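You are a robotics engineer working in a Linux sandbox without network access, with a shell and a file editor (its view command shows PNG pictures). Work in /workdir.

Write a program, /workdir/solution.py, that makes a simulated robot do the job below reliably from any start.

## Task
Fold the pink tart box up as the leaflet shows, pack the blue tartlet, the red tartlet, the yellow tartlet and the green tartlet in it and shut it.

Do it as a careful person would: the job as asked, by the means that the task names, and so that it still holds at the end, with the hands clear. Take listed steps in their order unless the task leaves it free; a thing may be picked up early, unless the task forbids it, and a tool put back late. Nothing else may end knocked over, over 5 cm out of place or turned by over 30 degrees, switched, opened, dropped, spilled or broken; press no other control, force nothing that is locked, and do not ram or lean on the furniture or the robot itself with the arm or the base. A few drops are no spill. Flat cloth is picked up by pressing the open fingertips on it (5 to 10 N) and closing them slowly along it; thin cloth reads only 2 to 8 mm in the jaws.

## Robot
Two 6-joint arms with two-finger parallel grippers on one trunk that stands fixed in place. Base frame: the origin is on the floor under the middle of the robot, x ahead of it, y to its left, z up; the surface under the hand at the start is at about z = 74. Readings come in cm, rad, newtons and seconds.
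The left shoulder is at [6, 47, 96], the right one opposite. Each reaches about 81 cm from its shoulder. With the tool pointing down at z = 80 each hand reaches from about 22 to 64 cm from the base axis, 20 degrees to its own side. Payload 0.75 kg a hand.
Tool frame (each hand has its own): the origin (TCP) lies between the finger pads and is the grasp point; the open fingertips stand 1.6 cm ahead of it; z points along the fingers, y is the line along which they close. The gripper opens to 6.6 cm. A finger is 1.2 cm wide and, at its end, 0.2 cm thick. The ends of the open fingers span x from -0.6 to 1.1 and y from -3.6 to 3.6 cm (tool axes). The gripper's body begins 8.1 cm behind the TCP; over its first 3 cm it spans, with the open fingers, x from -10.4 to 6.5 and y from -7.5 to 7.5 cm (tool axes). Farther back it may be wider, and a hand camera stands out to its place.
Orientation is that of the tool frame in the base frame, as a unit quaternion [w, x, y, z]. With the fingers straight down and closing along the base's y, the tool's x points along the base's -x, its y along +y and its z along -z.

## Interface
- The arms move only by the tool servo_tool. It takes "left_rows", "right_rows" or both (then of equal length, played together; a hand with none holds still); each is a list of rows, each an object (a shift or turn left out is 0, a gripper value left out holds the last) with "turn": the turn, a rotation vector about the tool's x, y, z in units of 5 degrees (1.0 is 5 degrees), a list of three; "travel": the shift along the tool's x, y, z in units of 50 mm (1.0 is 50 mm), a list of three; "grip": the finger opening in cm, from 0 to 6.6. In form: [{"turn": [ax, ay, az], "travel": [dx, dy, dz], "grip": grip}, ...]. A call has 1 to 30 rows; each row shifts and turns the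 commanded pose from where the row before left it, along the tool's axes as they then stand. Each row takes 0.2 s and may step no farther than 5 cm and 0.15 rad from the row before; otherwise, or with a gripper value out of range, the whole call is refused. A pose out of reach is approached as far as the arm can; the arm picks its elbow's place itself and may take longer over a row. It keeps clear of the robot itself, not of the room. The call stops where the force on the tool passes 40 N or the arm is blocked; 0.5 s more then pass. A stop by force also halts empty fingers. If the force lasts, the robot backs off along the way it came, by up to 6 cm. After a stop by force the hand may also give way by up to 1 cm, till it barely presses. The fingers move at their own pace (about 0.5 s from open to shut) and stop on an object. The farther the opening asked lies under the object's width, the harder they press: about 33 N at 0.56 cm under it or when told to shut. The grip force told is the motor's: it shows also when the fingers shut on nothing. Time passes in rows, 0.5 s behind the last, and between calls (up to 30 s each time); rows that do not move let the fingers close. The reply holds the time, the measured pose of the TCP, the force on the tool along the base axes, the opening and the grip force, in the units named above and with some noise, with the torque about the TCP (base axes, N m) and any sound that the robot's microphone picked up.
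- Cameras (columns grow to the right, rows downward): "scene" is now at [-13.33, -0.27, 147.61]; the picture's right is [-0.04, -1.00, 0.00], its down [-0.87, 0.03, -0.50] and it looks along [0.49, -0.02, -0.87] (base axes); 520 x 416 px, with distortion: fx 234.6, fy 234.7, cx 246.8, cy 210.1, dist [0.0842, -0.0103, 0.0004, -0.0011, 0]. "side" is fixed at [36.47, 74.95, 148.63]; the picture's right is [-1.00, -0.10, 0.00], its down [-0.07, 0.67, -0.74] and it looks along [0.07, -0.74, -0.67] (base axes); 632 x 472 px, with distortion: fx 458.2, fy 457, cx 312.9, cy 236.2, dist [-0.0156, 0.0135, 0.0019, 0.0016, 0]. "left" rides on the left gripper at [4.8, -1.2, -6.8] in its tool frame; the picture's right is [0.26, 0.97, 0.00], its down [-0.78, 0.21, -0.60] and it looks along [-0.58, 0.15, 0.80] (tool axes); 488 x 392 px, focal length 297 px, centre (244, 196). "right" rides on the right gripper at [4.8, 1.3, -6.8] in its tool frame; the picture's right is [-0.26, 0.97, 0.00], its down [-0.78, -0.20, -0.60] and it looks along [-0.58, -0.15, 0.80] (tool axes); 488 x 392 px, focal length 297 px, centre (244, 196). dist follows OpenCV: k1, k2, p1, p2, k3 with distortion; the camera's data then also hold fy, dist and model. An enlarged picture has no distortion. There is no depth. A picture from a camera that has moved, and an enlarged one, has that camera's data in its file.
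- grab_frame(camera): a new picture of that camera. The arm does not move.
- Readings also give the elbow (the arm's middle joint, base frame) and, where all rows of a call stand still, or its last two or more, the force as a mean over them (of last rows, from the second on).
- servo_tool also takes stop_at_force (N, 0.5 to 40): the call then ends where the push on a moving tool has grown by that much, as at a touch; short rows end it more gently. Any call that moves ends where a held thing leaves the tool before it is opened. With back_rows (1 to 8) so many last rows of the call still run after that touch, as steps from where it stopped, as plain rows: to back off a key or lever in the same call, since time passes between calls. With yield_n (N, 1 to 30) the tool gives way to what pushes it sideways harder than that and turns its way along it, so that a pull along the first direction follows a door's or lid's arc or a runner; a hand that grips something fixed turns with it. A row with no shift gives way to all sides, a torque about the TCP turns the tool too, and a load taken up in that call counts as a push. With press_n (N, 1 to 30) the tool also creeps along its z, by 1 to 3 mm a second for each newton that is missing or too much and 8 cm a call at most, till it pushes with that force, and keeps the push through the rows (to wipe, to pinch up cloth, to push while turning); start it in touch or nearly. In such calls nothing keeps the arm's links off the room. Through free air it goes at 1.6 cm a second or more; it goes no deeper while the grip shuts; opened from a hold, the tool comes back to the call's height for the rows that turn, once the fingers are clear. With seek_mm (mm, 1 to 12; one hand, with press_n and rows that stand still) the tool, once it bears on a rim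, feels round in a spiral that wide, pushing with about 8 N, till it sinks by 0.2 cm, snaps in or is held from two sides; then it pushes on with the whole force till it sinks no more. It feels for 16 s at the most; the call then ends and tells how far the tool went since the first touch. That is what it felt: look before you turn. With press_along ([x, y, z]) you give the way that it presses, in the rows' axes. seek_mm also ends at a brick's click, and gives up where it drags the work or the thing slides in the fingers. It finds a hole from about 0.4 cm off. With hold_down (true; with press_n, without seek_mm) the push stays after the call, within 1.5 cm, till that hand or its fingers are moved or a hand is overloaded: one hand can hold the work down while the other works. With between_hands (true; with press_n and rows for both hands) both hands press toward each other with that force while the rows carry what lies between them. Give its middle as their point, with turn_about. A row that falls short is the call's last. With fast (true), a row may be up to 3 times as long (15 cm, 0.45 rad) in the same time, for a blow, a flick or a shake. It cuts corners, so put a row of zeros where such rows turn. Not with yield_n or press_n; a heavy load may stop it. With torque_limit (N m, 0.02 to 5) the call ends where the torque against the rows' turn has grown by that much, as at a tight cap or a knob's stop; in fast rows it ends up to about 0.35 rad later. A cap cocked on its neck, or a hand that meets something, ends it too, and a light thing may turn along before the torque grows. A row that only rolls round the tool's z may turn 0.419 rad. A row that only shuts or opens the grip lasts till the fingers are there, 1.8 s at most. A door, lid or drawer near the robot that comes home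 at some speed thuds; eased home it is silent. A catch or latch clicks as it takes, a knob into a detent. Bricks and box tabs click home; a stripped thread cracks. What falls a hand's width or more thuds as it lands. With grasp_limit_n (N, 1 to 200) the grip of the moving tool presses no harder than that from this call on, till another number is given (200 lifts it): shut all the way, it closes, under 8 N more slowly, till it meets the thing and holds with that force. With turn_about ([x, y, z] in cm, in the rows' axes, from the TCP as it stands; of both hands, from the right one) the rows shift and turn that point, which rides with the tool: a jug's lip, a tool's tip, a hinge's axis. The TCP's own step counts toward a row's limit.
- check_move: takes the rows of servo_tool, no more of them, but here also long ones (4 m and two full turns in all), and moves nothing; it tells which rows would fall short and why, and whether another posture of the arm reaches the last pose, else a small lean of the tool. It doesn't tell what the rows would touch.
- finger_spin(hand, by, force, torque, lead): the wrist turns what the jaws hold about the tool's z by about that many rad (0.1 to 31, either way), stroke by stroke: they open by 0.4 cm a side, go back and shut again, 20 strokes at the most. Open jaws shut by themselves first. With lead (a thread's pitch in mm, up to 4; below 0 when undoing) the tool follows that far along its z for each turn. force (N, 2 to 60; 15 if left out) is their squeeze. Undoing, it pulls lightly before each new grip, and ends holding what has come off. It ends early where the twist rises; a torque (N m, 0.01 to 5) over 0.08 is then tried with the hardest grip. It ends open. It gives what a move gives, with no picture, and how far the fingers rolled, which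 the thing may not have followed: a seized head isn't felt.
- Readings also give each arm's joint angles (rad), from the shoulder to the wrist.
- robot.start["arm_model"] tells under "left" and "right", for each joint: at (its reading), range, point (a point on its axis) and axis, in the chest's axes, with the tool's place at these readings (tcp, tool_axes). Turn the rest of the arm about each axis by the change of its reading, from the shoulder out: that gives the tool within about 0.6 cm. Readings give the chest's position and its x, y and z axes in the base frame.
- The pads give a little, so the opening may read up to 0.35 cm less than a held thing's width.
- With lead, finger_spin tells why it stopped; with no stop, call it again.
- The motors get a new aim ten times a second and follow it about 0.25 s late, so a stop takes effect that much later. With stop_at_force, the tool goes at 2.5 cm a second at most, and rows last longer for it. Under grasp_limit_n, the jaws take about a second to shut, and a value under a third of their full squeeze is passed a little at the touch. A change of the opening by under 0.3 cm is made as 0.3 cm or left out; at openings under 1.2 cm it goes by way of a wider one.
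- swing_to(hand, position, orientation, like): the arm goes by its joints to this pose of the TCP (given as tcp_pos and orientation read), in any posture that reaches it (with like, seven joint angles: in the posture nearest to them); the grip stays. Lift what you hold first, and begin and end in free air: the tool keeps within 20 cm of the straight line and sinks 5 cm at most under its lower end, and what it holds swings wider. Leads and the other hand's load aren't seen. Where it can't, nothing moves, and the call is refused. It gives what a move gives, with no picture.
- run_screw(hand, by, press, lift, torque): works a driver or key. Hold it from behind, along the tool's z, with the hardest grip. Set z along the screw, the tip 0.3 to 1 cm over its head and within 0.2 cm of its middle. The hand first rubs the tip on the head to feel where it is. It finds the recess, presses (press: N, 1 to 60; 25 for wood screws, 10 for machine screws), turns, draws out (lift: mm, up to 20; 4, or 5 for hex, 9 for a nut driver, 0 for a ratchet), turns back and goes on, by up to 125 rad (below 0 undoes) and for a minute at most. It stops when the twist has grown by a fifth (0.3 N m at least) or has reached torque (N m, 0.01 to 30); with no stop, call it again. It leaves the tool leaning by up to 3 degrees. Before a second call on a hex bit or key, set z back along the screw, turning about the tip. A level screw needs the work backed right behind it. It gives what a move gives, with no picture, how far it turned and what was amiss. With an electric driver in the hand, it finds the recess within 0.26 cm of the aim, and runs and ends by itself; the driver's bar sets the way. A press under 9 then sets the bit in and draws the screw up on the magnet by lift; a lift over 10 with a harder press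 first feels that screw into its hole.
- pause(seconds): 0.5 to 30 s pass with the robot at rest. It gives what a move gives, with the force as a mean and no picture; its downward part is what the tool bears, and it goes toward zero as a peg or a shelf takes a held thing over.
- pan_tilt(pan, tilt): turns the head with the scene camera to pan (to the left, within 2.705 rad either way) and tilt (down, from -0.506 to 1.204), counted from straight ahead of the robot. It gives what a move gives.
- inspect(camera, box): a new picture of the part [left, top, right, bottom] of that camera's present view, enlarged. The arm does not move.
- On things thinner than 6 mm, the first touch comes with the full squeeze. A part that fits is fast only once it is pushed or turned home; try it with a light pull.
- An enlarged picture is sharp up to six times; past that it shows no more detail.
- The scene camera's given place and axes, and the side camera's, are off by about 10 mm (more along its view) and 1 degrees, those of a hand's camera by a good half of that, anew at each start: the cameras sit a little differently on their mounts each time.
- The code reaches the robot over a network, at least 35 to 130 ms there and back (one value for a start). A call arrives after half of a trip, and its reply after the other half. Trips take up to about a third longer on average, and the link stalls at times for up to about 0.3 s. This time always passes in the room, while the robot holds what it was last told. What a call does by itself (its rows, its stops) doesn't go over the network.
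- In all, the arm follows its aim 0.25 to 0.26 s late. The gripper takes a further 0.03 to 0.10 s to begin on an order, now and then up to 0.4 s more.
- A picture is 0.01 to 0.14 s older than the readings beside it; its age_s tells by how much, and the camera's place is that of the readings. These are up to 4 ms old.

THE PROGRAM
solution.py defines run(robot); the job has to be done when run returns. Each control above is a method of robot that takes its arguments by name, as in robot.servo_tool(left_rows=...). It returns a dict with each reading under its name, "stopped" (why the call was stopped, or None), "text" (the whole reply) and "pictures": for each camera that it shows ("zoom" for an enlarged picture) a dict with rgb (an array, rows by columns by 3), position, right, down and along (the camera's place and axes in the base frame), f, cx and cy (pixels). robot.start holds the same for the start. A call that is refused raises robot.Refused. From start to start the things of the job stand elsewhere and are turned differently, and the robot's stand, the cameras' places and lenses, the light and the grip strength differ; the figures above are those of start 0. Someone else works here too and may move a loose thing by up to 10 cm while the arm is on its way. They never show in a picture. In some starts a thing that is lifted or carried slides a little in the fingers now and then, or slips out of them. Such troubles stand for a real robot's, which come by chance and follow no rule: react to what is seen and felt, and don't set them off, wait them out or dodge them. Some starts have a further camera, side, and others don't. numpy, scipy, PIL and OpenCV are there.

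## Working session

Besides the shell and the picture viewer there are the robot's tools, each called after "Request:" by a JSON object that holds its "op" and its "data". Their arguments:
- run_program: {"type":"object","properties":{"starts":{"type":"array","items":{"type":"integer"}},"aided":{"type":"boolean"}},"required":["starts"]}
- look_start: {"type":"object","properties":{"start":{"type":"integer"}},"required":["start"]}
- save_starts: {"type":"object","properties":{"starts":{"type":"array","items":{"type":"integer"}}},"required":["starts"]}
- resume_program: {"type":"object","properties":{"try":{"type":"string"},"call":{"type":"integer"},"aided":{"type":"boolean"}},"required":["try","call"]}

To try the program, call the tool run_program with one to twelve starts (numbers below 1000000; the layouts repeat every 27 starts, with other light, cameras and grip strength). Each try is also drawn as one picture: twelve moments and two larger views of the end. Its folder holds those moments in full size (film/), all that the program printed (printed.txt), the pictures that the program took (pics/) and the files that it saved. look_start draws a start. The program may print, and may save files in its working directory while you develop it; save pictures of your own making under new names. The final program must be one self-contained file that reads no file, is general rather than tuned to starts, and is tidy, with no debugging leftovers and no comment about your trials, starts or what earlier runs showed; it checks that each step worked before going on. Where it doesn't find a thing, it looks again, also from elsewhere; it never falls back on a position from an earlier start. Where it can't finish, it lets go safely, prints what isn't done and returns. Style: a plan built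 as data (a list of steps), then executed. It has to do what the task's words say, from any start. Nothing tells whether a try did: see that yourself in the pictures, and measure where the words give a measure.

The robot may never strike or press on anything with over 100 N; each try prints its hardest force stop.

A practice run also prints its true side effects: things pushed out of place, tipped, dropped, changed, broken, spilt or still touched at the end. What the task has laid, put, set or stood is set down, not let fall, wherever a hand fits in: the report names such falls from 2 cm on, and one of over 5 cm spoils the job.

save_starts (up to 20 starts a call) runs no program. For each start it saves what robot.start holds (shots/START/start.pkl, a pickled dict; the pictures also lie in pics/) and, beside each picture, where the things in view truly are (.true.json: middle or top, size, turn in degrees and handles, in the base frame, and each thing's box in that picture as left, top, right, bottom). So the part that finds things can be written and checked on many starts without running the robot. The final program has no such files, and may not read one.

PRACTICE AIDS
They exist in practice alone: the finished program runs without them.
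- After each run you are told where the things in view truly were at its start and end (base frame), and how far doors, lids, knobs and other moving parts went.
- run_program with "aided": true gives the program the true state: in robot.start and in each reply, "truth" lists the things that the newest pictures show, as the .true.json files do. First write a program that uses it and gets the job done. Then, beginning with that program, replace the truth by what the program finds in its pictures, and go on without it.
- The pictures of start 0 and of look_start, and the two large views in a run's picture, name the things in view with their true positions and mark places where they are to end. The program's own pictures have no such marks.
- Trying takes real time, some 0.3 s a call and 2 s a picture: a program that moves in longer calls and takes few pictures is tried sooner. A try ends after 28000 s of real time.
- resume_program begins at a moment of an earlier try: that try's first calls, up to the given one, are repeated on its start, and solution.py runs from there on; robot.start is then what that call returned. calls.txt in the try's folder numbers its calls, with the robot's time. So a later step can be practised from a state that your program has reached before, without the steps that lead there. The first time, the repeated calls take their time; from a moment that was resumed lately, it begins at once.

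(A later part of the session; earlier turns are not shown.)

```bash
cd /workdir; cat fin/pack.py fin/plan.py
```

```text
SLOTS = [(-3.1, -2.0), (3.1, -2.0), (-3.1, 4.3), (3.1, 4.3)]
FINGERS = np.array([(a * (0.55 + wide * t), b * (0.01 + y + thick * t), TIP - 5.4 * t) for t in np.linspace(0, 1.2, 16)
                    for a in (-1, 0, 1) for b in (-1, 1) for wide, y, thick in ((1.75, 0, 0.52), (1.2, 0.1, 1.5), (0.6, 0.2, 2.5))])
WALLS = cKDTree(np.concatenate([np.linspace(a, b, 60) * (s, 1) for s in (-1, 1) for a, b in (
    ((8.16, -8.16), (8.16, 7.82)), ((0, -7.5), (8.16, -7.5)), ((0, -8.16), (8.16, -8.16)), ((2.3, 7.82), (8.16, 7.82)),
    ((7.5, 14.5), (7.5, 28.5)), ((0, 29.16), (7.2, 29.16)))]))
Carry = namedtuple("Carry", "score hand lean pick place target")


def viewing(bench, point, distance):
    """The hands that can hold their camera a distance from a point, the nearer first, each with its steepest such pose."""
    for hand in sorted(SIDE, key=lambda hand: -point[1] * SIDE[hand]):
        arm, goals = bench.arm[hand], []
        for lean, swerve in product((-20, -10, 0, 10, 20), (0, 30, -30)):
            T = frame(outreach(arm, point, lean, swerve=swerve))
            goals.append(Goal(shifted(T, point - apply(T @ arm.camera, [0, 0, distance])), OPEN))
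        goals = [goal for goal in goals if goal.at[2, 3] > TABLE + 9 and bench.leeway(hand, [goal]).min() > 0.5]
        if goals:
            yield hand, goals[0]


def hand_views(bench, points, distance):
    """Pictures of some points from the hands' cameras, one after the other."""
    for point in points:
        for hand, goal in viewing(bench, np.array(point, float), distance):
            bench.travel(hand, goal)
            picture = bench.rig.hand_picture(hand)
            bench.park(hand)
            yield picture


def find_tartlets(bench):
    """Finds all tartlets anew, with the hands' cameras too where the head's does not show one. One that fell may show only its crust."""
    def take(picture, colours):
        for colour in sorted(colours, key=lambda colour: colour in bench.fallen):
            score, foot = spot_tartlet(picture, glazed(picture, colour))
            if score < 0.3 and colour in bench.fallen:
                others = [p for other, p in bench.tartlets.items() if other != colour]
                score, foot = spot_tartlet(picture, glazed(picture, colour) | crusty(picture), others)
            if score > 0.3:
                bench.tartlets[colour] = foot
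        return [colour for colour in GLAZE if colour not in bench.tartlets]
    bench.park(*SIDE)
    bench.tartlets = {}
    overview = bench.rig.scene_picture(TABLE_VIEW)
    take(overview, GLAZE)
    missing = take(bench.look(), [colour for colour in GLAZE if colour not in bench.tartlets or in_box(bench, colour)])
    views = hand_views(bench, [(x, y, TABLE) for x, y in ((42, 0), (34, 32), (34, -32), (56, 28), (56, -28))], 36)
    while missing:
        picture = next(views, None)
        if picture is None:
            raise Failed(f"the {missing[0]} tartlet is not to be seen")
        missing = take(picture, missing)
    return overview


def in_box(bench, colour):
    x, y, _ = apply(inv(bench.B), bench.tartlets[colour])
    return bench.locked and abs(x) < 6 and abs(y) < 6


def off_blank(box, point):
    return -cv2.pointPolygonTest(OUTLINE.astype("f4"), apply(inv(box.frame), point)[:2].tolist(), True)


def off_work(bench, point):
    """How far a tartlet at a point keeps off the way that the blank is dragged and the room that the hands need round it."""
    if bench.locked:
        return off_blank(bench.box, point) - 5
    return min([off_blank(box, point) - 3.8 for box in bench.way_to(FAR)] + [off_blank(bench.wanted(spot), point) - 5.8 for spot in (FAR, NEAR, NEAR_WING)])


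def finger_room(bench, goal, tartlets):
    """How far the fingers keep off the open box's walls and off some tartlets."""
    points = apply(goal.at, FINGERS + np.sign(FINGERS * Y) * goal.grip / 2)
    local = apply(inv(bench.B), points)
    body = np.interp(points[:, 2] - TABLE, [2.0, 3.2, 3.3], [2.7, 1.0, -9])
    return min([WALLS.query(local[local[:, 2] < 6.1, :2])[0].min() + 0.2 if bench.locked else 9.0]
               + [(np.linalg.norm(points[:, :2] - p[:2], axis=1) - body).min() for p in tartlets])


def grasp(arm, foot, turn, lean, grip):
    """The fingertips on either side of a tartlet's wall; turn counts from the way that the arm reaches out."""
    R = outreach(arm, foot, lean, swerve=turn)
    return Goal(frame(R, foot + UP * (0.6 + abs(lean) / 120) - R[:, 2] * (TIP - 0.15)), grip)


def best_grasp(bench, hand, foot, lean, grip, others):
    """The score and turn of the grasp that has the most room."""
    options = []
    for turn in range(-160, 161, 10):
        goal = grasp(bench.arm[hand], foot, turn, lean, grip)
        room = min(bench.leeway(hand, [goal, raised(goal, 8)]).min(), 1.0)
        options.append((min(room, finger_room(bench, goal, others) / 0.7 if room > 0 else 0) - abs(turn) / 1500, turn))
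    return max(options)


def clearance(bench, start, end, t):
    """How high a tartlet has to be carried a share t of its way: over the other tartlets, and over the box's walls near those."""
    near = apply(inv(bench.B), [start + (end - start) * u for u in (max(t - 0.1, 0), min(t + 0.1, 1))])[:, :2]
    return 7.0 if bench.locked and (WALLS.query(near)[0].min() < 6 or np.abs(near).max(1).min() < 8) else 3.6


def carrying(bench, foot, plan, t):
    point = foot + (plan.target - foot) * t + UP * clearance(bench, foot, plan.target, t)
    return grasp(bench.arm[plan.hand], point, plan.pick + (plan.place - plan.pick) * t, plan.lean, 0.0)


def plan_carry(bench, colour, targets):
    """The best way to take a tartlet to one of some targets, given for each hand as (point, bonus); None if there is none."""
    foot, others = bench.tartlets[colour], [p for other, p in bench.tartlets.items() if other != colour]
    options = []
    for hand, lean in product(SIDE, (0, 10, -10, 20, -20, 30, -30, 40)):
        a, pick = best_grasp(bench, hand, foot, lean, OPEN, others)
        for point, bonus in targets[hand] if a > 0 else []:
            b, place = best_grasp(bench, hand, point, lean, 5.8, others)
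            plan = Carry(min(a, b) + bonus - abs(lean) / 500, hand, lean, pick, place, point)
            if b > 0 and bench.leeway(hand, [carrying(bench, foot, plan, t) for t in np.linspace(0, 1, 11)]).min() > 0:
                options.append(plan)
    return max(options, key=lambda plan: plan.score, default=None)


def free_slots(bench, colour):
    """Places in the box that are left for a tartlet, eased away from the others; each hand prefers the two farther from it."""
    others = [apply(inv(bench.B), p)[:2] for other, p in bench.tartlets.items() if other != colour]
    targets = {hand: [] for hand in SIDE}
    for slot in np.array(SLOTS):
        if all(np.linalg.norm(slot - p) > 4 for p in others):
            for p in others * 3:
                slot = np.clip(slot + unit(slot - p) * max(6.1 - np.linalg.norm(slot - p), 0), (-4.2, -2.5), (4.2, 4.6))
            for hand, sign in ((bench.back, -1), (bench.front, 1)):
                targets[hand].append((apply(bench.B, [*slot, CARD]), 0.25 * (sign * (slot[1] - 1) > 0)))
    return targets


def free_spots(bench, colour, overview):
    """Bare places on the table for a tartlet, near where it stands and out of the work's way."""
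    foot, others = bench.tartlets[colour], [p for other, p in bench.tartlets.items() if other != colour]
    spots = [p for p in bare_spots(overview) if off_work(bench, p) > 1.5 and bench.off_leaflet([p])[0] > 8 and all(np.linalg.norm(p - o) > 8.5 for o in others)]
    targets = {}
    for hand, arm in bench.arm.items():
        costs = [np.linalg.norm(p - foot) / 100 + max(np.linalg.norm((p - arm.kin.shoulder)[:2]) - 46, 0) / 10 for p in spots]
        targets[hand] = [(spots[i], -costs[i]) for i in np.argsort(costs)[:12:4]]
    return targets


def sight_tartlet(bench, hand, colour, near, within):
    """Where the hand's camera shows a tartlet's foot, which has to be near a point."""
    picture = bench.rig.hand_picture(hand)
    score, rough = spot_tartlet(picture, glazed(picture, colour))
    foot, share = fit_tartlet(picture, colour, rough + UP * (near[2] - TABLE))
    foot = np.r_[(foot if share > 0.6 else rough)[:2], near[2]]
    if score < 0.25 or np.linalg.norm(foot - near) > within:
        raise Failed(f"the {colour} tartlet is no longer where it was")
    return foot


def close_on(bench, hand, colour, goal):
    """Goes down round a tartlet and grips it lightly. It counts as fallen till it has been set down."""
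    bench.fallen.add(colour)
    bench.run(hand, [goal], 0.8)
    bench.rig.settle(hand)
    bench.run(hand, [Goal(grip=0.0)], rows=8, grasp_limit_n=5)
    if not 4.7 < bench.arm[hand].width < 5.7:
        raise Failed(f"the {colour} tartlet is not between the fingers")


def take_tartlet(bench, colour, plan):
    """Takes a tartlet lightly by its wall; gives the place where it stood."""
    hand, arm = plan.hand, bench.arm[plan.hand]
    foot = bench.tartlets[colour] + UP * CARD * in_box(bench, colour)
    take = grasp(arm, foot, plan.pick, plan.lean, OPEN)
    sight = Goal(shifted(take.at, -(take.at @ arm.camera)[:3, 2] * 6), OPEN)
    bench.hover(hand, raised(sight, max(take.at[2, 3] + 4.5 - sight.at[2, 3], 0)), 0.0, 12.0, settle=False)
    foot = sight_tartlet(bench, hand, colour, foot, 2.5)
    take = grasp(arm, foot, plan.pick, plan.lean, OPEN)
    bench.run(hand, [raised(take, 3.3)])
    bench.rig.settle(hand)
    sight_tartlet(bench, hand, colour, foot, 0.8)
    close_on(bench, hand, colour, take)
    return foot


def set_down(bench, plan):
    hand = plan.hand
    put = grasp(bench.arm[hand], plan.target + UP * 0.1, plan.place, plan.lean, 0.0)
    bench.run(hand, [raised(put, 3)], 1.2)
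    bench.rig.settle(hand)
    bench.run(hand, [put], 0.5)
    bench.run(hand, [Goal(grip=5.85)] * 3)
    bench.run(hand, [Goal(shifted(put.at, UP * 8))], 1.5, grasp_limit_n=200)
    bench.park(hand)


def carry_tartlet(bench, colour, plan):
    """Carries a tartlet to the plan's target and sets it down; back where it stood if something goes wrong on the way."""
    hand, arm, box = plan.hand, bench.arm[plan.hand], bench.B
    foot = take_tartlet(bench, colour, plan)
    try:
        for shares, speed in (([0], 1.0), ((0.1, 0.2, 0.3, 0.4, 0.5), 1.6), ((0.6, 0.7, 0.8, 0.9, 1), 1.6)):
            bench.run(hand, [carrying(bench, foot, plan, t) for t in shares], speed, joints=shares[0] > 0)
            if arm.width < 4.5:
                raise Failed(f"the {colour} tartlet has slipped from the fingers")
        if plan.target[2] > TABLE:
            bench.look()
            plan = plan._replace(target=apply(bench.B @ inv(box), plan.target))
            bench.run(hand, [carrying(bench, foot, plan, 1)], 1.2)
    except Failed:
        if arm.width > 4.5:
            bench.rise(hand, height=9.5)
            bench.run(hand, [grasp(arm, foot + UP * 7, plan.pick, plan.lean, 0.0)], 1.6, joints=True)
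            set_down(bench, plan._replace(target=foot, place=plan.pick))
        raise
    set_down(bench, plan)
    bench.fallen.discard(colour)


def turning(bench, middle, tilt, by, option):
    """The path on which a hand takes a tilted tartlet across its wall, turns it by an angle, and sets it on a spot."""
    hand, sign, lean, pick, place, spot = option
    end, path = spot + UP * (resting(tilt - by) + 0.15), []
    for t, up in [(0, 0)] + [(t, 1) for t in np.linspace(0, 1, 7)] + [(1, 0)]:
        point = middle + (end - middle) * t
        point[2] = TABLE + 2.5 + clearance(bench, middle, end, t) if up else point[2]
        R = outreach(bench.arm[hand], point, lean + sign * by * t, swerve=pick + (place - pick) * t)
        path.append(Goal(frame(R, point - R[:, 2] * (TIP - 0.6)), OPEN))
    return path


def turn_over(bench, colour, overview, middle, tilt, facing):
    """Turns a tilted tartlet so far that it settles on its base, or on its rim if it lay upside down."""
    others, by = [p for other, p in bench.tartlets.items() if other != colour], min(tilt - 20, 85)
    spots, options = free_spots(bench, colour, overview), []

    def room(option, part):
        path = turning(bench, middle, tilt, by, option)[part]
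        return min(bench.leeway(option[0], path).min(), finger_room(bench, path[0], others) / 0.7, 1.0)
    for hand, sign, lean in product(SIDE, (1, -1), range(-40, 51, 10)):
        way = middle - bench.arm[hand].kin.shoulder
        picks = range(-150, 151, 30) if tilt == 180 else [np.degrees(wrap(np.radians(facing + 90 - 90 * sign) - np.arctan2(way[1], way[0])))]
        pick = max(picks, key=lambda pick: room((hand, sign, lean, pick, pick, middle), slice(2)))
        if -40 <= lean + sign * by <= 50 and room((hand, sign, lean, pick, pick, middle), slice(2)) > 0:
            options += [(hand, sign, lean, pick, pick + more, spot) for more in range(-90, 91, 30) for spot, _ in spots[hand]]
    option = max(options, key=lambda option: room(option, slice(None)) - abs(option[4] - option[3]) / 900, default=None)
    if option is None or room(option, slice(None)) < 0:
        raise Failed(f"there is no way to stand the {colour} tartlet up")
    hand, path = option[0], turning(bench, middle, tilt, by, option)
    bench.hover(hand, path[0], 4.5, 14.0)
    close_on(bench, hand, colour, path[0])
    bench.run(hand, [Goal(goal.at) for goal in path[1:-1]] + [Goal(shifted(path[-1].at, UP * 2))], 1.2, joints=True)
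    bench.rig.settle(hand)
    bench.run(hand, [Goal(path[-1].at)], 0.5)
    bench.run(hand, [path[-1]] * 4 + [raised(path[-1], 6)], 1.2, grasp_limit_n=200)
    bench.park(hand)


def stand_up(bench, colour):
    """Finds the tartlets; looks closely at one that has fallen, and turns it till it stands upright."""
    for _ in range(4):
        overview = find_tartlets(bench)
        if colour not in bench.fallen:
            return overview
        foot = bench.tartlets[colour] + UP * CARD * in_box(bench, colour)
        fits = (fit_posture(picture, colour, foot) for picture in hand_views(bench, [foot + UP * 2], 22))
        _, middle, tilt, facing = next((fit for fit in fits if fit[0] > 0.25), (None,) * 4)
        if tilt == 0:
            return overview
        if tilt:
            turn_over(bench, colour, overview, middle, tilt, facing)
    raise Failed(f"the {colour} tartlet does not stand upright")


def set_aside(bench, colour):
    plan = plan_carry(bench, colour, free_spots(bench, colour, stand_up(bench, colour)))
    if plan is None:
        raise Failed(f"there is no way to move the {colour} tartlet")
    carry_tartlet(bench, colour, plan)


def in_the_way(bench):
    """The tartlets that stand where the box is to be folded, and those that have fallen."""
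    find_tartlets(bench)
    return [colour for colour, foot in bench.tartlets.items() if off_work(bench, foot) < 0 or colour in bench.fallen]


def clear_table(bench):
    for colour in in_the_way(bench):
        set_aside(bench, colour)


def pack(bench, colour):
    """Packs a tartlet, by way of a nearer place on the table where one grasp does not serve for both ends."""
    stand_up(bench, colour)
    plan = plan_carry(bench, colour, free_slots(bench, colour))
    if plan is None or plan.score < 0.4:
        set_aside(bench, colour)
        find_tartlets(bench)
        plan = plan_carry(bench, colour, free_slots(bench, colour))
    if plan is None:
        raise Failed(f"there is no way to pack the {colour} tartlet")
    carry_tartlet(bench, colour, plan)


def is_packed(bench, colour):
    """Whether a tartlet has been set down in the box and is seen there, clear of where the flap comes down."""
    find_tartlets(bench)
    return colour not in bench.fallen and in_box(bench, colour) and apply(inv(bench.B), bench.tartlets[colour])[1] > -3.3
def find_box(bench):
    """Finds the flat blank, and corrects the head camera's place by its known shape."""
    bench.park(*SIDE)
    box = search_box(bench.rig.scene_picture(TABLE_VIEW), bench.box, np.radians(np.arange(0, 360, 4)))
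    bench.calibration.add_place(box)
    if not bench.calibration.add_view(bench.rig.scene_picture(apply(box.frame, BOX_VIEW)), box, (24, 12, 6, 3)):
        raise Failed("the blank is not to be seen")
    bench.box = bench.calibration.adjust()
    bench.look()


def calibrate(bench):
    """Shows the flat blank to both hands' cameras from several sides, and works out the arms' and cameras' errors."""
    bench.park(*SIDE)
    rig, calibration, picture = bench.rig, bench.calibration, bench.look()
    begun, middle, seen = len(calibration.views), apply(bench.B, [0, 7, 0]), dict.fromkeys(SIDE, 0)
    calibration.add_place(bench.box)
    calibration.add_view(picture, bench.box, (6, 3))
    bench.leaflet = find_leaflet(rig.scene_picture(TABLE_VIEW))

    def view(hand, swerve, lean, roll, distance, back):
        s, arm = SIDE[hand], bench.arm[hand]
        R = outreach(arm, middle, lean, roll * s, swerve * s)
        x, y, z = middle - unit(R @ [-0.4, 0, 0.9]) * distance - back * unit((middle - arm.kin.shoulder) * [1, 1, 0])
        return Goal(frame(R, [np.clip(x, 22, 48), middle[1] + s * max(s * (y - middle[1]), 13), max(z, TABLE + 11)]), OPEN)
    for pose in ((0, 0, 0, 20), (-11, 29, 52, 17), (11, 17, -40, 17), (0, 9, 86, 15), (0, 9, -74, 15)):
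        options = {hand: [view(hand, *pose, back) for back in range(0, 20, 2)] for hand in SIDE}
        stage = {hand: next((goal for goal in goals if bench.leeway(hand, [goal]).min() > 0.5), None) for hand, goals in options.items()}
        stage = {hand: goal for hand, goal in stage.items() if goal}
        if stage:
            rig.run([stage], 3.0, joints=True)
            for hand in stage:
                seen[hand] += calibration.add_view(rig.hand_picture(hand), bench.box, (40, 25, 12, 6, 3))
            bench.box = calibration.adjust()
    bench.park(*SIDE)
    before = bench.box.place
    bench.look()
    if min(seen.values()) < 3 or np.abs((bench.box.place - before) * (1, 1, 20)).max() > 0.4:
        del calibration.views[begun:]
        raise Failed("the cameras do not agree on where the blank lies")
    bench.leaflet = find_leaflet(rig.scene_picture(TABLE_VIEW))


def stands(bench, ranges):
    """Whether hinges are seen to stand within their ranges of degrees, if need be with the free hands out of the view."""
    for hands in ([], [hand for hand in SIDE if not bench.holds(hand)]):
        bench.park(*hands)
        bench.look(tuple(ranges))
        if all(low <= bench.box.angle[name] <= high for name, (low, high) in ranges.items()):
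            return True
    return False


def lies_at(bench, spot):
    bench.look()
    return np.all(np.less(bench.astray(spot), (2, 4)))


def is_clear(bench):
    return not in_the_way(bench)


def is_locked(bench):
    bench.look(*[] if bench.locked else [("front wall", "inner wall"), ("wall top",)])
    return bench.locked


def is_shut(bench):
    return stands(bench, {"back wall": (82, 98), "lid": (85, 100)}) and stands(bench, {"flap": (72, 125)})


FAR = Spot(-4.0, 0.8, 16.5, (-14, 14), 33.0)
NEAR = Spot(-4.0, 0, 11.5, (-14, 14), 38.4)
FAR_WING = Spot(-2.0, 0, 15.5, (17, 28), 33.0)
NEAR_WING = Spot(-2.0, 0, 11.5, (-14, 14), 38.4)
SPOTS = {"far": FAR, "near": NEAR}
WING_SPOTS = {"far": FAR_WING, "near": NEAR_WING}

ON_BASE = {"front": Hold("back", [(0, 36, -90)], (0, 5.5)), "back": Hold("front", [(0, -20, -90)], (0, -1.5))}
IN_TRAY = Hold("back", [(0, 22, 90)], (0, 2))
ON_LID = Hold("front", [(-30, -20, 45), (-30, -25, 45), (-35, -20, 45), (-20, -25, 45), (-25, -32, 45)], (-2.5, 15.5))

Step = namedtuple("Step", "name action check hold spot", defaults=(None, None, None))
PLAN = [
    Step("find the blank", find_box),
    Step("calibrate the arms", calibrate),
    Step("set tartlets out of the way", clear_table, is_clear),
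    Step("lay the blank square", partial(Bench.drag, spot=FAR), partial(lies_at, spot=FAR)),
    Step("calibrate the arms at the work place", calibrate),
    *[Step(f"fold up the {way} side",
           partial(crease, name=f"{way} side", role="front", stances=leaning(-1), places=(-3.5, -5, -2), rest=90.5, force=4.0),
           partial(stands, ranges={f"{way} side": (82, 104)}), ON_BASE["front"], SPOTS[way]) for way in WAYS],
    *[Step(f"turn in the {way} {end} ear", partial(tuck, way=way, end=end, rest=89),
           partial(stands, ranges={f"{way} {end} ear": (80, 105)}), ON_BASE[end], SPOTS[way]) for end in ENDS for way in WAYS],
    Step("fold up the front wall", raise_front, partial(stands, ranges={"front wall": (35, 95), "inner wall": (-20, 120)}), IN_TRAY, NEAR),
    Step("roll the inner wall over and lock its tabs", lock_front, is_locked, IN_TRAY, NEAR),
    *[Step(f"crease the {way} wing",
           partial(crease, name=f"{way} wing", role="back", stances=leaning(1), places=(23.5, 25, 22), rest=95.5, force=3.0),
           partial(stands, ranges={f"{way} wing": (88, 112)}), ON_LID, WING_SPOTS[way]) for way in WAYS],
    Step("crease the flap",
         partial(crease, name="flap", role="back", stances=[(x, 0, roll) for roll in (0, 180) for x in (0, 10, 20)], places=(3, 0), rest=55.5, force=2.0),
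         partial(stands, ranges={"flap": (42, 75)}), ON_LID, NEAR_WING),
    *[Step(f"pack the {colour} tartlet", partial(pack, colour=colour), partial(is_packed, colour=colour)) for colour in GLAZE],
    Step("raise the back wall and shut the lid", shut_lid, is_shut),
]
ATTEMPTS = 4


def carry_out(bench, step):
    """Tries a step till its check is passed. Gives None then, and else what went wrong last."""
    trouble = None
    for _ in range(ATTEMPTS):
        try:
            if trouble and step.check and step.check(bench):
                return None
            if step.hold:
                bench.hold(step.hold, step.spot, 2.5 if trouble else 5.0)
            step.action(bench)
            if step.check is None or step.check(bench):
                return None
            trouble = "it did not come out as it should"
        except (Failed, ValueError, np.linalg.LinAlgError, bench.rig.robot.Refused) as failure:
            trouble = str(failure)
            bench.let_go()
    return trouble


def run(robot):
    bench = Bench(robot)
    for i, step in enumerate(PLAN):
        trouble = carry_out(bench, step)
        if trouble:
            bench.let_go()
            print(f"Could not {step.name}: {trouble}. Not done: " + "; ".join(later.name for later in PLAN[i:]) + ".")
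            return
    print("The box is folded, packed and shut.")
```

```bash
cd /workdir; cat fin/fold.py fin/lid.py
```

```text
def leaning(end):
    """Stances with the wrist leant toward an end of the box, the fingers closing along x."""
    return [(0, end * lean, end * roll) for roll in (90, -90) for lean in (12, 20, 5, 25, 0, 30)]


def prying(bench, how, hinge, out, width, angle, short=0.0, down=0.0, squeeze=0.0):
    """The hand astride a flat panel, rocked by an angle over its inner fingertip; the outer one is short of the edge by so much."""
    R, grip = rot(np.cross(out, UP) * np.radians(angle - 3)) @ stance(*how), min(width + 1.5, OPEN)
    goal = bench.goal(R, hinge + out * (width + short - grip) + UP * MID, grip, -out, -UP * down)
    goal.grip -= squeeze
    return goal


def pry(bench, hand, how, hinge, out, width, angle=31):
    """Lifts a flat panel's edge: slides one fingertip up to it, bears on the other behind the hinge, and rocks the hand with a growing pinch."""
    at, arm, far = partial(prying, bench, how, hinge, out, width), bench.arm[hand], out[0] > 0
    down = 15 if far else 10.5

    def rocked(a):
        """At a far edge the pinch makes the arm yield toward its own side, which the aim makes up for."""
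        goal = at(a, -0.25, down, 3)
        goal.at = shifted(goal.at, -Y * SIDE[hand] * far * (0.35 + a / 60))
        return goal
    for hardest in (7.5, 10, 8.5):
        bench.hover(hand, at(0, 0.5))
        bench.run(hand, [at(0, 0.5), at(0, 0.5, 3), at(0, -0.25, 3), at(0, -0.25, down)], rows=3)
        for pinch, angles in ((3.5, [0] * 6 + [*np.linspace(0.5, 4, 8)]), (5.5, np.linspace(5, 11, 5)), (hardest, np.linspace(13, angle, 10))):
            bench.run(hand, [rocked(a) for a in angles], grasp_limit_n=pinch)
        bench.rig.wait(5)
        held, eased = arm.width > width - 1.0, min(arm.width + 0.1, OPEN)
        bench.run(hand, [Goal(grip=eased, push=arm.push / 2), Goal(grip=eased, push=-UP), at(angle, 0.5, 1)], rows=3)
        bench.run(hand, [at(2, 0.5)], rows=3, grasp_limit_n=200)
        if held:
            return
        bench.rise(hand)
        bench.look()
    raise Failed("a panel's edge could not be lifted")


def sweeping(bench, how, hinge, out, width, angle, force=0.0):
    """The outer fingertip behind a panel that is raised by an angle."""
    along, normal = arc(out, angle), arc(out, angle + 90)
    if angle < 90:
        point = hinge + along * (width - min((90 - angle) / 45, 1)) - UP * 1.3 + out * MID
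    else:
        point = hinge + along * (width - 1.3) - normal * MID
    point[2] = max(point[2], 0.25)
    return bench.goal(stance(*how), point, width + 0.7, out, normal * force * min(angle / 90, 1))


def overbend(bench, name, rest):
    """The angle at which a panel has to be held for it to come to rest at another."""
    now = bench.box.angle[name]
    bench.overbent[name] = min(bench.overbent[name] + (rest - now) / 0.66 if name in bench.overbent and now > 45 else rest / 0.66 + 18, 172)
    return bench.overbent[name]


def crease(bench, name, role, stances, places, rest, force):
    """Pries a flat panel up, takes it round its hinge, and holds it overbent till the crease has set."""
    hand, panel, now = getattr(bench, role), PANELS[name], bench.box.angle[name]
    out, width, angle = panel.out, panel.width, overbend(bench, name, rest)

    def clear(how, hinge):
        return bench.goal(stance(*how), hinge + arc(out, min(rest, 90)) * (width - 0.5) + out * 1.5, width + 0.7, out)

    def path(option):
        rock, *pose = option
        goals = [prying(bench, *pose, out, width, a) for a in np.linspace(0, rock, 4)] + [sweeping(bench, *pose, out, width, a) for a in (45, 90, 120, angle)]
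        return goals + [clear(*pose), raised(clear(*pose), 3), raised(goals[0], 10)]
    hinges = [panel.root + np.abs(np.cross(out, UP)) * along for along in places]
    rock, how, hinge = bench.choose(hand, path, [(rock, how, hinge) for rock in (32, 27) for hinge in hinges for how in stances], 0.5)
    at = partial(sweeping, bench, how, hinge, out, width, force=force)
    if now < 25:
        pry(bench, hand, how, hinge, out, width, rock)
        bench.expect({name: 13})
        bench.look()
        bench.run(hand, [at(15)], 0.5)
    else:
        bench.hover(hand, at(max(now - 30, 8)), 0.0, settle=False)
    bench.run(hand, [at(a) for a in np.r_[np.arange(max(21, now - 25), 90, 7.0), np.linspace(90, angle, 9)]])
    bench.insist(hand, at(angle), arc(out, angle + 90))
    bench.expect({name: rest})
    bench.run(hand, [at(a, force=0) for a in np.linspace(angle, rest + 10, 5)] + [clear(how, hinge)])
    bench.rise(hand)


def tuck(bench, way, end, rest):
    """Turns an ear in with the outer finger, then pinches it against its side till the crease has set."""
    hand, name, e, outward = getattr(bench, end), f"{way} {end} ear", ENDS[end], WAYS[way] * X
    root, now, angle = outward * 8.16 + [0, e * 7.82, 1.8], bench.box.angle[name], min(overbend(bench, name, rest), 160)

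    def along(a):
        return e * Y * np.cos(np.radians(a)) - outward * np.sin(np.radians(a))

    def turn(how, a, gap=0.0):
        point = root + along(a) * 4.3 - along(a + 90) * (MID + gap)
        return bench.goal(stance(*how), point, min(OPEN, 3.0 - min(a, 0) / 12), outward, along(a + 90) * max(a, 0) / 90, -e * Y)

    def pinch(how, a, gap=0.0):
        point = root + along(a) * 4.3 - along(a + 90) * (MID + gap)
        return bench.goal(stance(*how), point, min(OPEN, (root - point) @ outward + MID + max(135 - a, 0) / 25), -outward, corner=-e * Y)
    how = bench.choose(hand, lambda how: [turn(how, -45, 1.6), turn(how, 95), pinch(how, 28, 1.2), pinch(how, 90), pinch(how, angle)],
                       [(0, e * lean, e * 90) for lean in (24, 20)])
    turn, pinch = partial(turn, how), partial(pinch, how)
    if now < 45:
        bench.hover(hand, turn(-45, 1.6), 0.0, settle=False)
        bench.run(hand, [turn(-30, 1.0), turn(-15, 0.4)] + [turn(a) for a in range(0, 101, 10)], 0.9)
        bench.rig.wait(3)
        bench.run(hand, [turn(80), turn(60), turn(40), turn(35, 0.5)])
        bench.rise(hand, height=9.5)
    bench.hover(hand, pinch(28, 1.2), 0.0, 9.5 if now < 45 else 12.0)
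    bench.run(hand, [pinch(a) for a in np.linspace(45, angle, 15)])
    bench.rig.wait(9)
    bench.expect({name: rest})
    bench.run(hand, [pinch(a) for a in np.linspace(angle, 90, 5)] + [pinch(85, 1.0)])
    bench.rise(hand)


def inner_wall(wall, bend, reach):
    """A point of the inner wall, with the front wall raised by one angle and the inner wall bent from it by another."""
    top = wall + np.interp(bend, [0, 110, 180], [0, 18, 75])
    return np.array([0, -8.16, MID]) + arc(-Y, wall) * 5.7 + arc(-Y, top) * 0.67 + arc(-Y, wall + bend) * reach


def raise_front(bench):
    """Takes the inner wall by its faces, stands the front wall up by it, and holds it till the crease has set."""
    hand, panel = bench.front, PANELS["inner wall"]
    how = bench.choose(hand, lambda how: [prying(bench, how, panel.root, -Y, panel.width, a) for a in (0, 16, 31)], [(x, 0, 0) for x in (0, -10, 10)])

    def lift(wall, bend, lap, grip):
        point = inner_wall(wall, bend, panel.width - min((90 - wall - bend) / 45, 1)) - UP * lap - Y * MID
        point[2] = max(point[2], 0.25)
        return bench.goal(stance(*how), point, grip, -Y)

    def carry(wall, bend, grip, force):
        return bench.goal(stance(how[0], wall + bend - 90, how[2]), inner_wall(wall, bend, 2.9), grip, push=Y * force)
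    if bench.box.angle["front wall"] + bench.box.angle["inner wall"] < 25:
        pry(bench, hand, how, panel.root, -Y, panel.width)
    else:
        bench.hover(hand, lift(0, 5, 1.3, OPEN), 0.0, settle=False)
    bench.run(hand, [lift(0, 15, 1.3, 6.0)], 0.5)
    bench.run(hand, through(lift, (0, 15, 1.3, 6.0), (0, 35, 1.3, 5.0), (3, 60, 1.6, 3.5), (10, 80, 2.4, 1.6), n=5), 0.6)
    bench.run(hand, [carry(10, 80, 0, 1)], rows=4)
    bench.run(hand, through(carry, (10, 80, 0, 1), (50, 42, 0, 2), (86, 10, 0, 2), n=7))
    bench.rig.wait(8)
    bench.expect({"front wall": 49, "inner wall": 28})
    bench.run(hand, through(carry, (86, 10, 0, 2), (55, 22, 0, 0), (55, 22, 3, 0)))
    bench.run(hand, [Goal(bench.arm[hand].goal() @ frame(p=[0, 0, -4.5]))])
    bench.rise(hand, height=16.0)


def roll_over(bench):
    """Curls the inner wall over the ears with one finger while the other backs the front wall, and pinches it."""
    hand, x, now = bench.front, 3.5, bench.box.angle

    def at(wall, bend, lean, slack):
        normal = arc(-Y, wall + bend + 90)
        point = inner_wall(wall, bend, 3.7) - normal * (MID + 0.2 * (wall + bend < 150)) + X * x
        grip = min(OPEN, max(point[1] + 8.16 + MID, 0.95) / np.cos(np.radians(lean)) + slack)
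        return bench.goal(stance(0, -lean, 0), point, grip, Y, normal * min(bend, 100, 200 - bend) / 40)

    def backing(wall):
        return bench.goal(stance(0, -50, 0), [x, -8.16, MID] + arc(-Y, wall) * 4.5 - arc(-Y, wall + 90) * MID, OPEN, -Y, Y * wall / 45)
    if now["wall top"] + now["inner wall"] < 55:
        keys = [(28, 10, 35, 4), (51, 12, 35, 4), (72, 28, 35, 4), (86, 48, 35, 3), (90, 85, 32, 0.8), (90, 125, 24, 0.6)]
        path, above = [at(*keys[0])] + through(at, *keys[:4]) + through(at, *keys[3:], n=6), UP * 6 - Y
    else:
        keys = [(90, 80, 35, 0.1), (90, 125, 24, 0.2)]
        path, above = through(backing, [now["front wall"] - 8], [88], n=8) + [at(*keys[0])] + through(at, *keys, n=7), UP * 4 - Y * 5
    bench.choose(hand, lambda _: path[::3], [None])
    bench.hover(hand, Goal(shifted(path[0].at, bench.B[:3, :3] @ above), path[0].grip), 0.0, 15.0, settle=False)
    bench.run(hand, [Goal(path[0].at)])
    bench.run(hand, path[1:], 0.8)
    bench.expect({"front wall": 90, "wall top": 59, "inner wall": 121})
    bench.park(bench.back)
    bench.run(hand, through(at, keys[-1], (90, 150, 8, 0.6), (90, 165, 0, 0.3)), rows=2)
    bench.run(hand, [bench.goal(stance(), [x, -7.82, 2.3], 0, push=-UP * 5)], rows=10)


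def pressing(bench, how, y, up=0.0):
    """The shut fingers' ends on the wall top, their lower corner at y."""
    return bench.goal(stance(*how), [-5.5, y, 6.1 + up])


def press_top(bench, how, y):
    """Presses on the wall top while the pinch is eased, till the tabs click. Gives the side to which the fingers slid off, if they did."""
    hand, pincher = bench.back, bench.front
    bench.run(hand, [pressing(bench, how, y, 1.0)])
    bench.rig.settle(hand)
    bench.plant(hand, pressing(bench, how, y), 8)
    bench.run(pincher, [Goal(grip=0)], rows=3, grasp_limit_n=6)
    for reading, grip in ((20, 0), (25, 0), (30, 0), (32, 0), (32, 0.95), (33, 0.95), (33, 1.25), (33, 0)):
        tip = apply(inv(bench.B) @ bench.arm[hand].pose(), [0, 0, TIP])
        if "click" in bench.rig.heard:
            break
        if tip[2] < 5.4:
            return np.sign(tip[1] + 7.8)
        bench.bear(hand, reading)
        bench.run(pincher, [Goal(grip=grip)])
        bench.rig.wait(4)
    return 0


def lock_front(bench):
    """Rolls the inner wall over, and presses its top down till the tabs are heard to click into their slots."""
    hand, pincher, bench.rig.heard = bench.back, bench.front, ""
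    roll_over(bench)
    bench.look()
    y = (apply(inv(bench.B) @ bench.arm[pincher].pose(), [0, 0, TIP])[1] - 7.75) / 2 + 0.35

    def away(how):
        return Goal(shifted(pressing(bench, how, y, 5).at, bench.B[:3, :3] @ [-3, 3, 0]), 0)
    how = bench.choose(hand, lambda how: [pressing(bench, how, y), pressing(bench, how, y, 1.5), away(how)], [(-30, 15, -90), (-30, 20, -90), (-35, 20, -90)])
    bench.travel(hand, away(how))
    for _ in range(3):
        slid = press_top(bench, how, y)
        if not slid:
            break
        bench.run(hand, [Goal(), raised(Goal(bench.arm[hand].pose()), 3.5)], rows=3)
        y -= 0.35 * slid
    bench.locked = "click" in bench.rig.heard
    if bench.locked:
        bench.expect({"wall top": 86, "inner wall": 94})
    bench.run(pincher, [Goal(grip=2.6 if bench.locked else OPEN)] * 3)
    bench.run(hand, [Goal(), pressing(bench, how, y, 1.5)], rows=3)
    bench.run(hand, [away(how)], 3.0)
    bench.run(pincher, [Goal(shifted(bench.arm[pincher].pose(), UP * 7))], grasp_limit_n=200)
    bench.park(hand)
    bench.park(pincher)
def cover(wall, lid, along=15.3, flap=0.0, reach=0.0):
    """A point of the lid or its flap, with the back wall, the lid and the flap each raised by their angle."""
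    return np.array([0, 8.16, MID]) + arc(Y, wall) * 5.7 + arc(Y, wall + lid) * along + arc(Y, wall + lid + flap) * reach


def behind_lid(bench, wall, lid, along, lean, force, roll):
    """The shut fingers against the outer face of the lid."""
    normal = arc(Y, wall + lid + 90)
    return bench.goal(stance(0, lean, roll), cover(wall, lid, along) - normal * MID, push=normal * force, corner=normal)


def astride(bench, lid, force, backing=0.0, gap=0.0):
    """One fingertip on the lid and the other behind the back wall's top."""
    normal = arc(Y, 180 + lid)
    upper = cover(90, lid, 5.3) - normal * MID
    way = np.array([0, 8.16 + MID + gap, 4.8]) - upper
    return bench.goal(stance(0, np.degrees(np.arctan2(-way[2], way[1])), 0), upper, np.linalg.norm(way), -Y, normal * force - Y * backing, np.zeros(3))


def steady(bench):
    """Lays the open fingers across the front wall's top and bears down on it."""
    R = stance(0, -56, 90)

    def at():
        return bench.goal(R, np.array([0, -7.45, 6.0]) + unit(R @ [-0.324, 0, 1]), 5.0)
    bench.hover(bench.front, at(), 3.0, settle=False)
    bench.look()
    bench.run(bench.front, [raised(at(), 1.0)])
    bench.rig.settle(bench.front)
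    bench.plant(bench.front, at(), 13)
    bench.look()


def lift_lid(bench):
    """Lifts the lid by a wing till the creases have set enough for a finger to get under it."""
    hand = bench.back

    def at(how, wall, lid, grip=0.0, height=3.0):
        point = cover(wall, lid, 8.5) + arc(Y, wall + lid + 90) * height + X * 7.5 * how[0]
        return bench.goal(stance(0, 10 - (wall + lid) * 0.6, how[1]), point, grip, corner=np.zeros(3))
    how = bench.choose(hand, lambda how: [at(how, 0, 0, 3), at(how, 46, 28)], [(s, roll) for s in (-1, 1) for roll in (90, -90)])
    at, now = partial(at, how), (bench.box.angle["back wall"], bench.box.angle["lid"])
    bench.hover(hand, at(*now, 3), 0.0, 16.0)
    bench.run(hand, [at(*now)], rows=7, grasp_limit_n=8)
    bench.run(hand, through(at, now, (46, 28), n=24))
    bench.rig.wait(8)
    bench.expect({"back wall": 22, "lid": 10})
    bench.run(hand, through(at, (46, 28), (17, 7), n=12) + [at(17, 7, 3)] * 3)
    bench.run(hand, [at(17, 7, 3, 9)], grasp_limit_n=200)
    bench.rise(hand, height=21.0)


def stand_lid(bench):
    """Gets a finger behind the lid, stands the back wall up, and lays the lid over till the wings are in."""
    hand, at, over = bench.back, partial(behind_lid, bench), partial(astride, bench)
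    wall, lid = bench.box.angle["back wall"], max(bench.box.angle["lid"], 28)
    if wall < 40:
        rising = [(7, 3, 12.6, 56, 0, -90), (25, 12, 12.6, 56, 0.3, -90), (84, 26, 12.6, 50, 0.8, -90)]
        turning = [rising[-1], (90, 27, 9, 48, 1.0, -45), (91, 28, 6, 46, 1.5, 0)]
    else:
        rising = [(wall - 25, lid - 10, 6, 46, 0, 0), (91, lid, 6, 46, 1.5, 0)]
        turning = rising[-1:] * 2
    away = Goal(shifted(at(*rising[0]).at, bench.B[:3, 1] * 8), 0)
    bench.choose(hand, lambda _: [away, over(54, 2)] + [at(*key) for key in rising + turning], [None])
    bench.hover(hand, away, 0.0, 21.0, settle=False)
    bench.run(hand, [at(*rising[0])])
    bench.expect({"back wall": 90, "lid": 55})
    bench.run(hand, through(at, *rising, n=16), 1.0)
    bench.rig.wait(6)
    bench.run(hand, through(at, *turning, n=14), 1.0)
    bench.run(hand, [over(lid, 1.8, 0, 1.8)], rows=6)
    bench.run(hand, through(over, (lid, 1.8, 0, 1.8), (54, 2.2, 0, 0.1), n=12))
    bench.rig.wait(4)


def lay_lid(bench):
    """Bends the flap in with one hand while the other backs the box and lays the lid down."""
    hand, guide, over = bench.back, bench.front, partial(astride, bench)
    rest, sag = bench.box.angle["flap"], np.clip(bench.box.angle["lid"] - 55.5, 0, 8)

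    def flap(lid, angle, gap=0.0, force=0.0):
        normal = arc(Y, 180 + lid + angle)
        return bench.goal(stance(0, -56, 90), cover(90, lid, 15.3, angle, 3.2) - normal * (MID + gap), 5.0, corner=Y, push=normal * force)

    def both(lid, angle, force, raise_by):
        return {hand: over(lid - 2 - raise_by, 2 + max(lid - 60, 0) / 8, force), guide: flap(lid, angle, 0, force)}
    T, outward = bench.arm[guide].goal(), -bench.B[:3, 1]
    bench.run(hand, [over(54 - sag, 2.2, 0, 0.1)], rows=2)
    bench.run(guide, [Goal(), Goal(shifted(T, UP * 1.5)), Goal(shifted(T, UP * 2.5 + outward * 6)), Goal(shifted(T, UP * 7.5 + outward * 7)),
                      flap(57, rest - 25, 3.0), flap(57, rest, 1.2)], 1.5, rows=2)
    bench.rig.run(through(both, (57, rest, 0, sag), (60, 108, 2.5, sag), n=14), 1.0)
    bench.rig.run(through(both, (60, 108, 2.5, sag), (75, 108, 2.5, 0), n=12), 1.0)
    bench.rig.run([{hand: over(79, 5), guide: flap(75, 100, 0.3)}, {guide: Goal(shifted(flap(75, 100).at, UP * 1.5 + outward * 5))}], 1.0, rows=4)
    bench.expect({"lid": 91, "flap": 88})
    bench.run(hand, through(over, (79, 5, 0, 0), (91, 9, 0, 0.3), n=10))
    bench.rig.wait(10)
    bench.run(hand, [over(90, 0, 0, 0.7)], rows=4)
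    bench.park(*SIDE)
    bench.rig.wait(6)


def shut_lid(bench):
    bench.park(*SIDE)
    bench.look()
    steady(bench)
    if bench.box.angle["back wall"] + bench.box.angle["lid"] < 20:
        lift_lid(bench)
        bench.look(("back wall", "lid"))
        if bench.box.angle["back wall"] + bench.box.angle["lid"] < 14:
            raise Failed("the lid slipped from the fingers")
    stand_lid(bench)
    bench.look(("lid",), ("flap",))
    lay_lid(bench)
```

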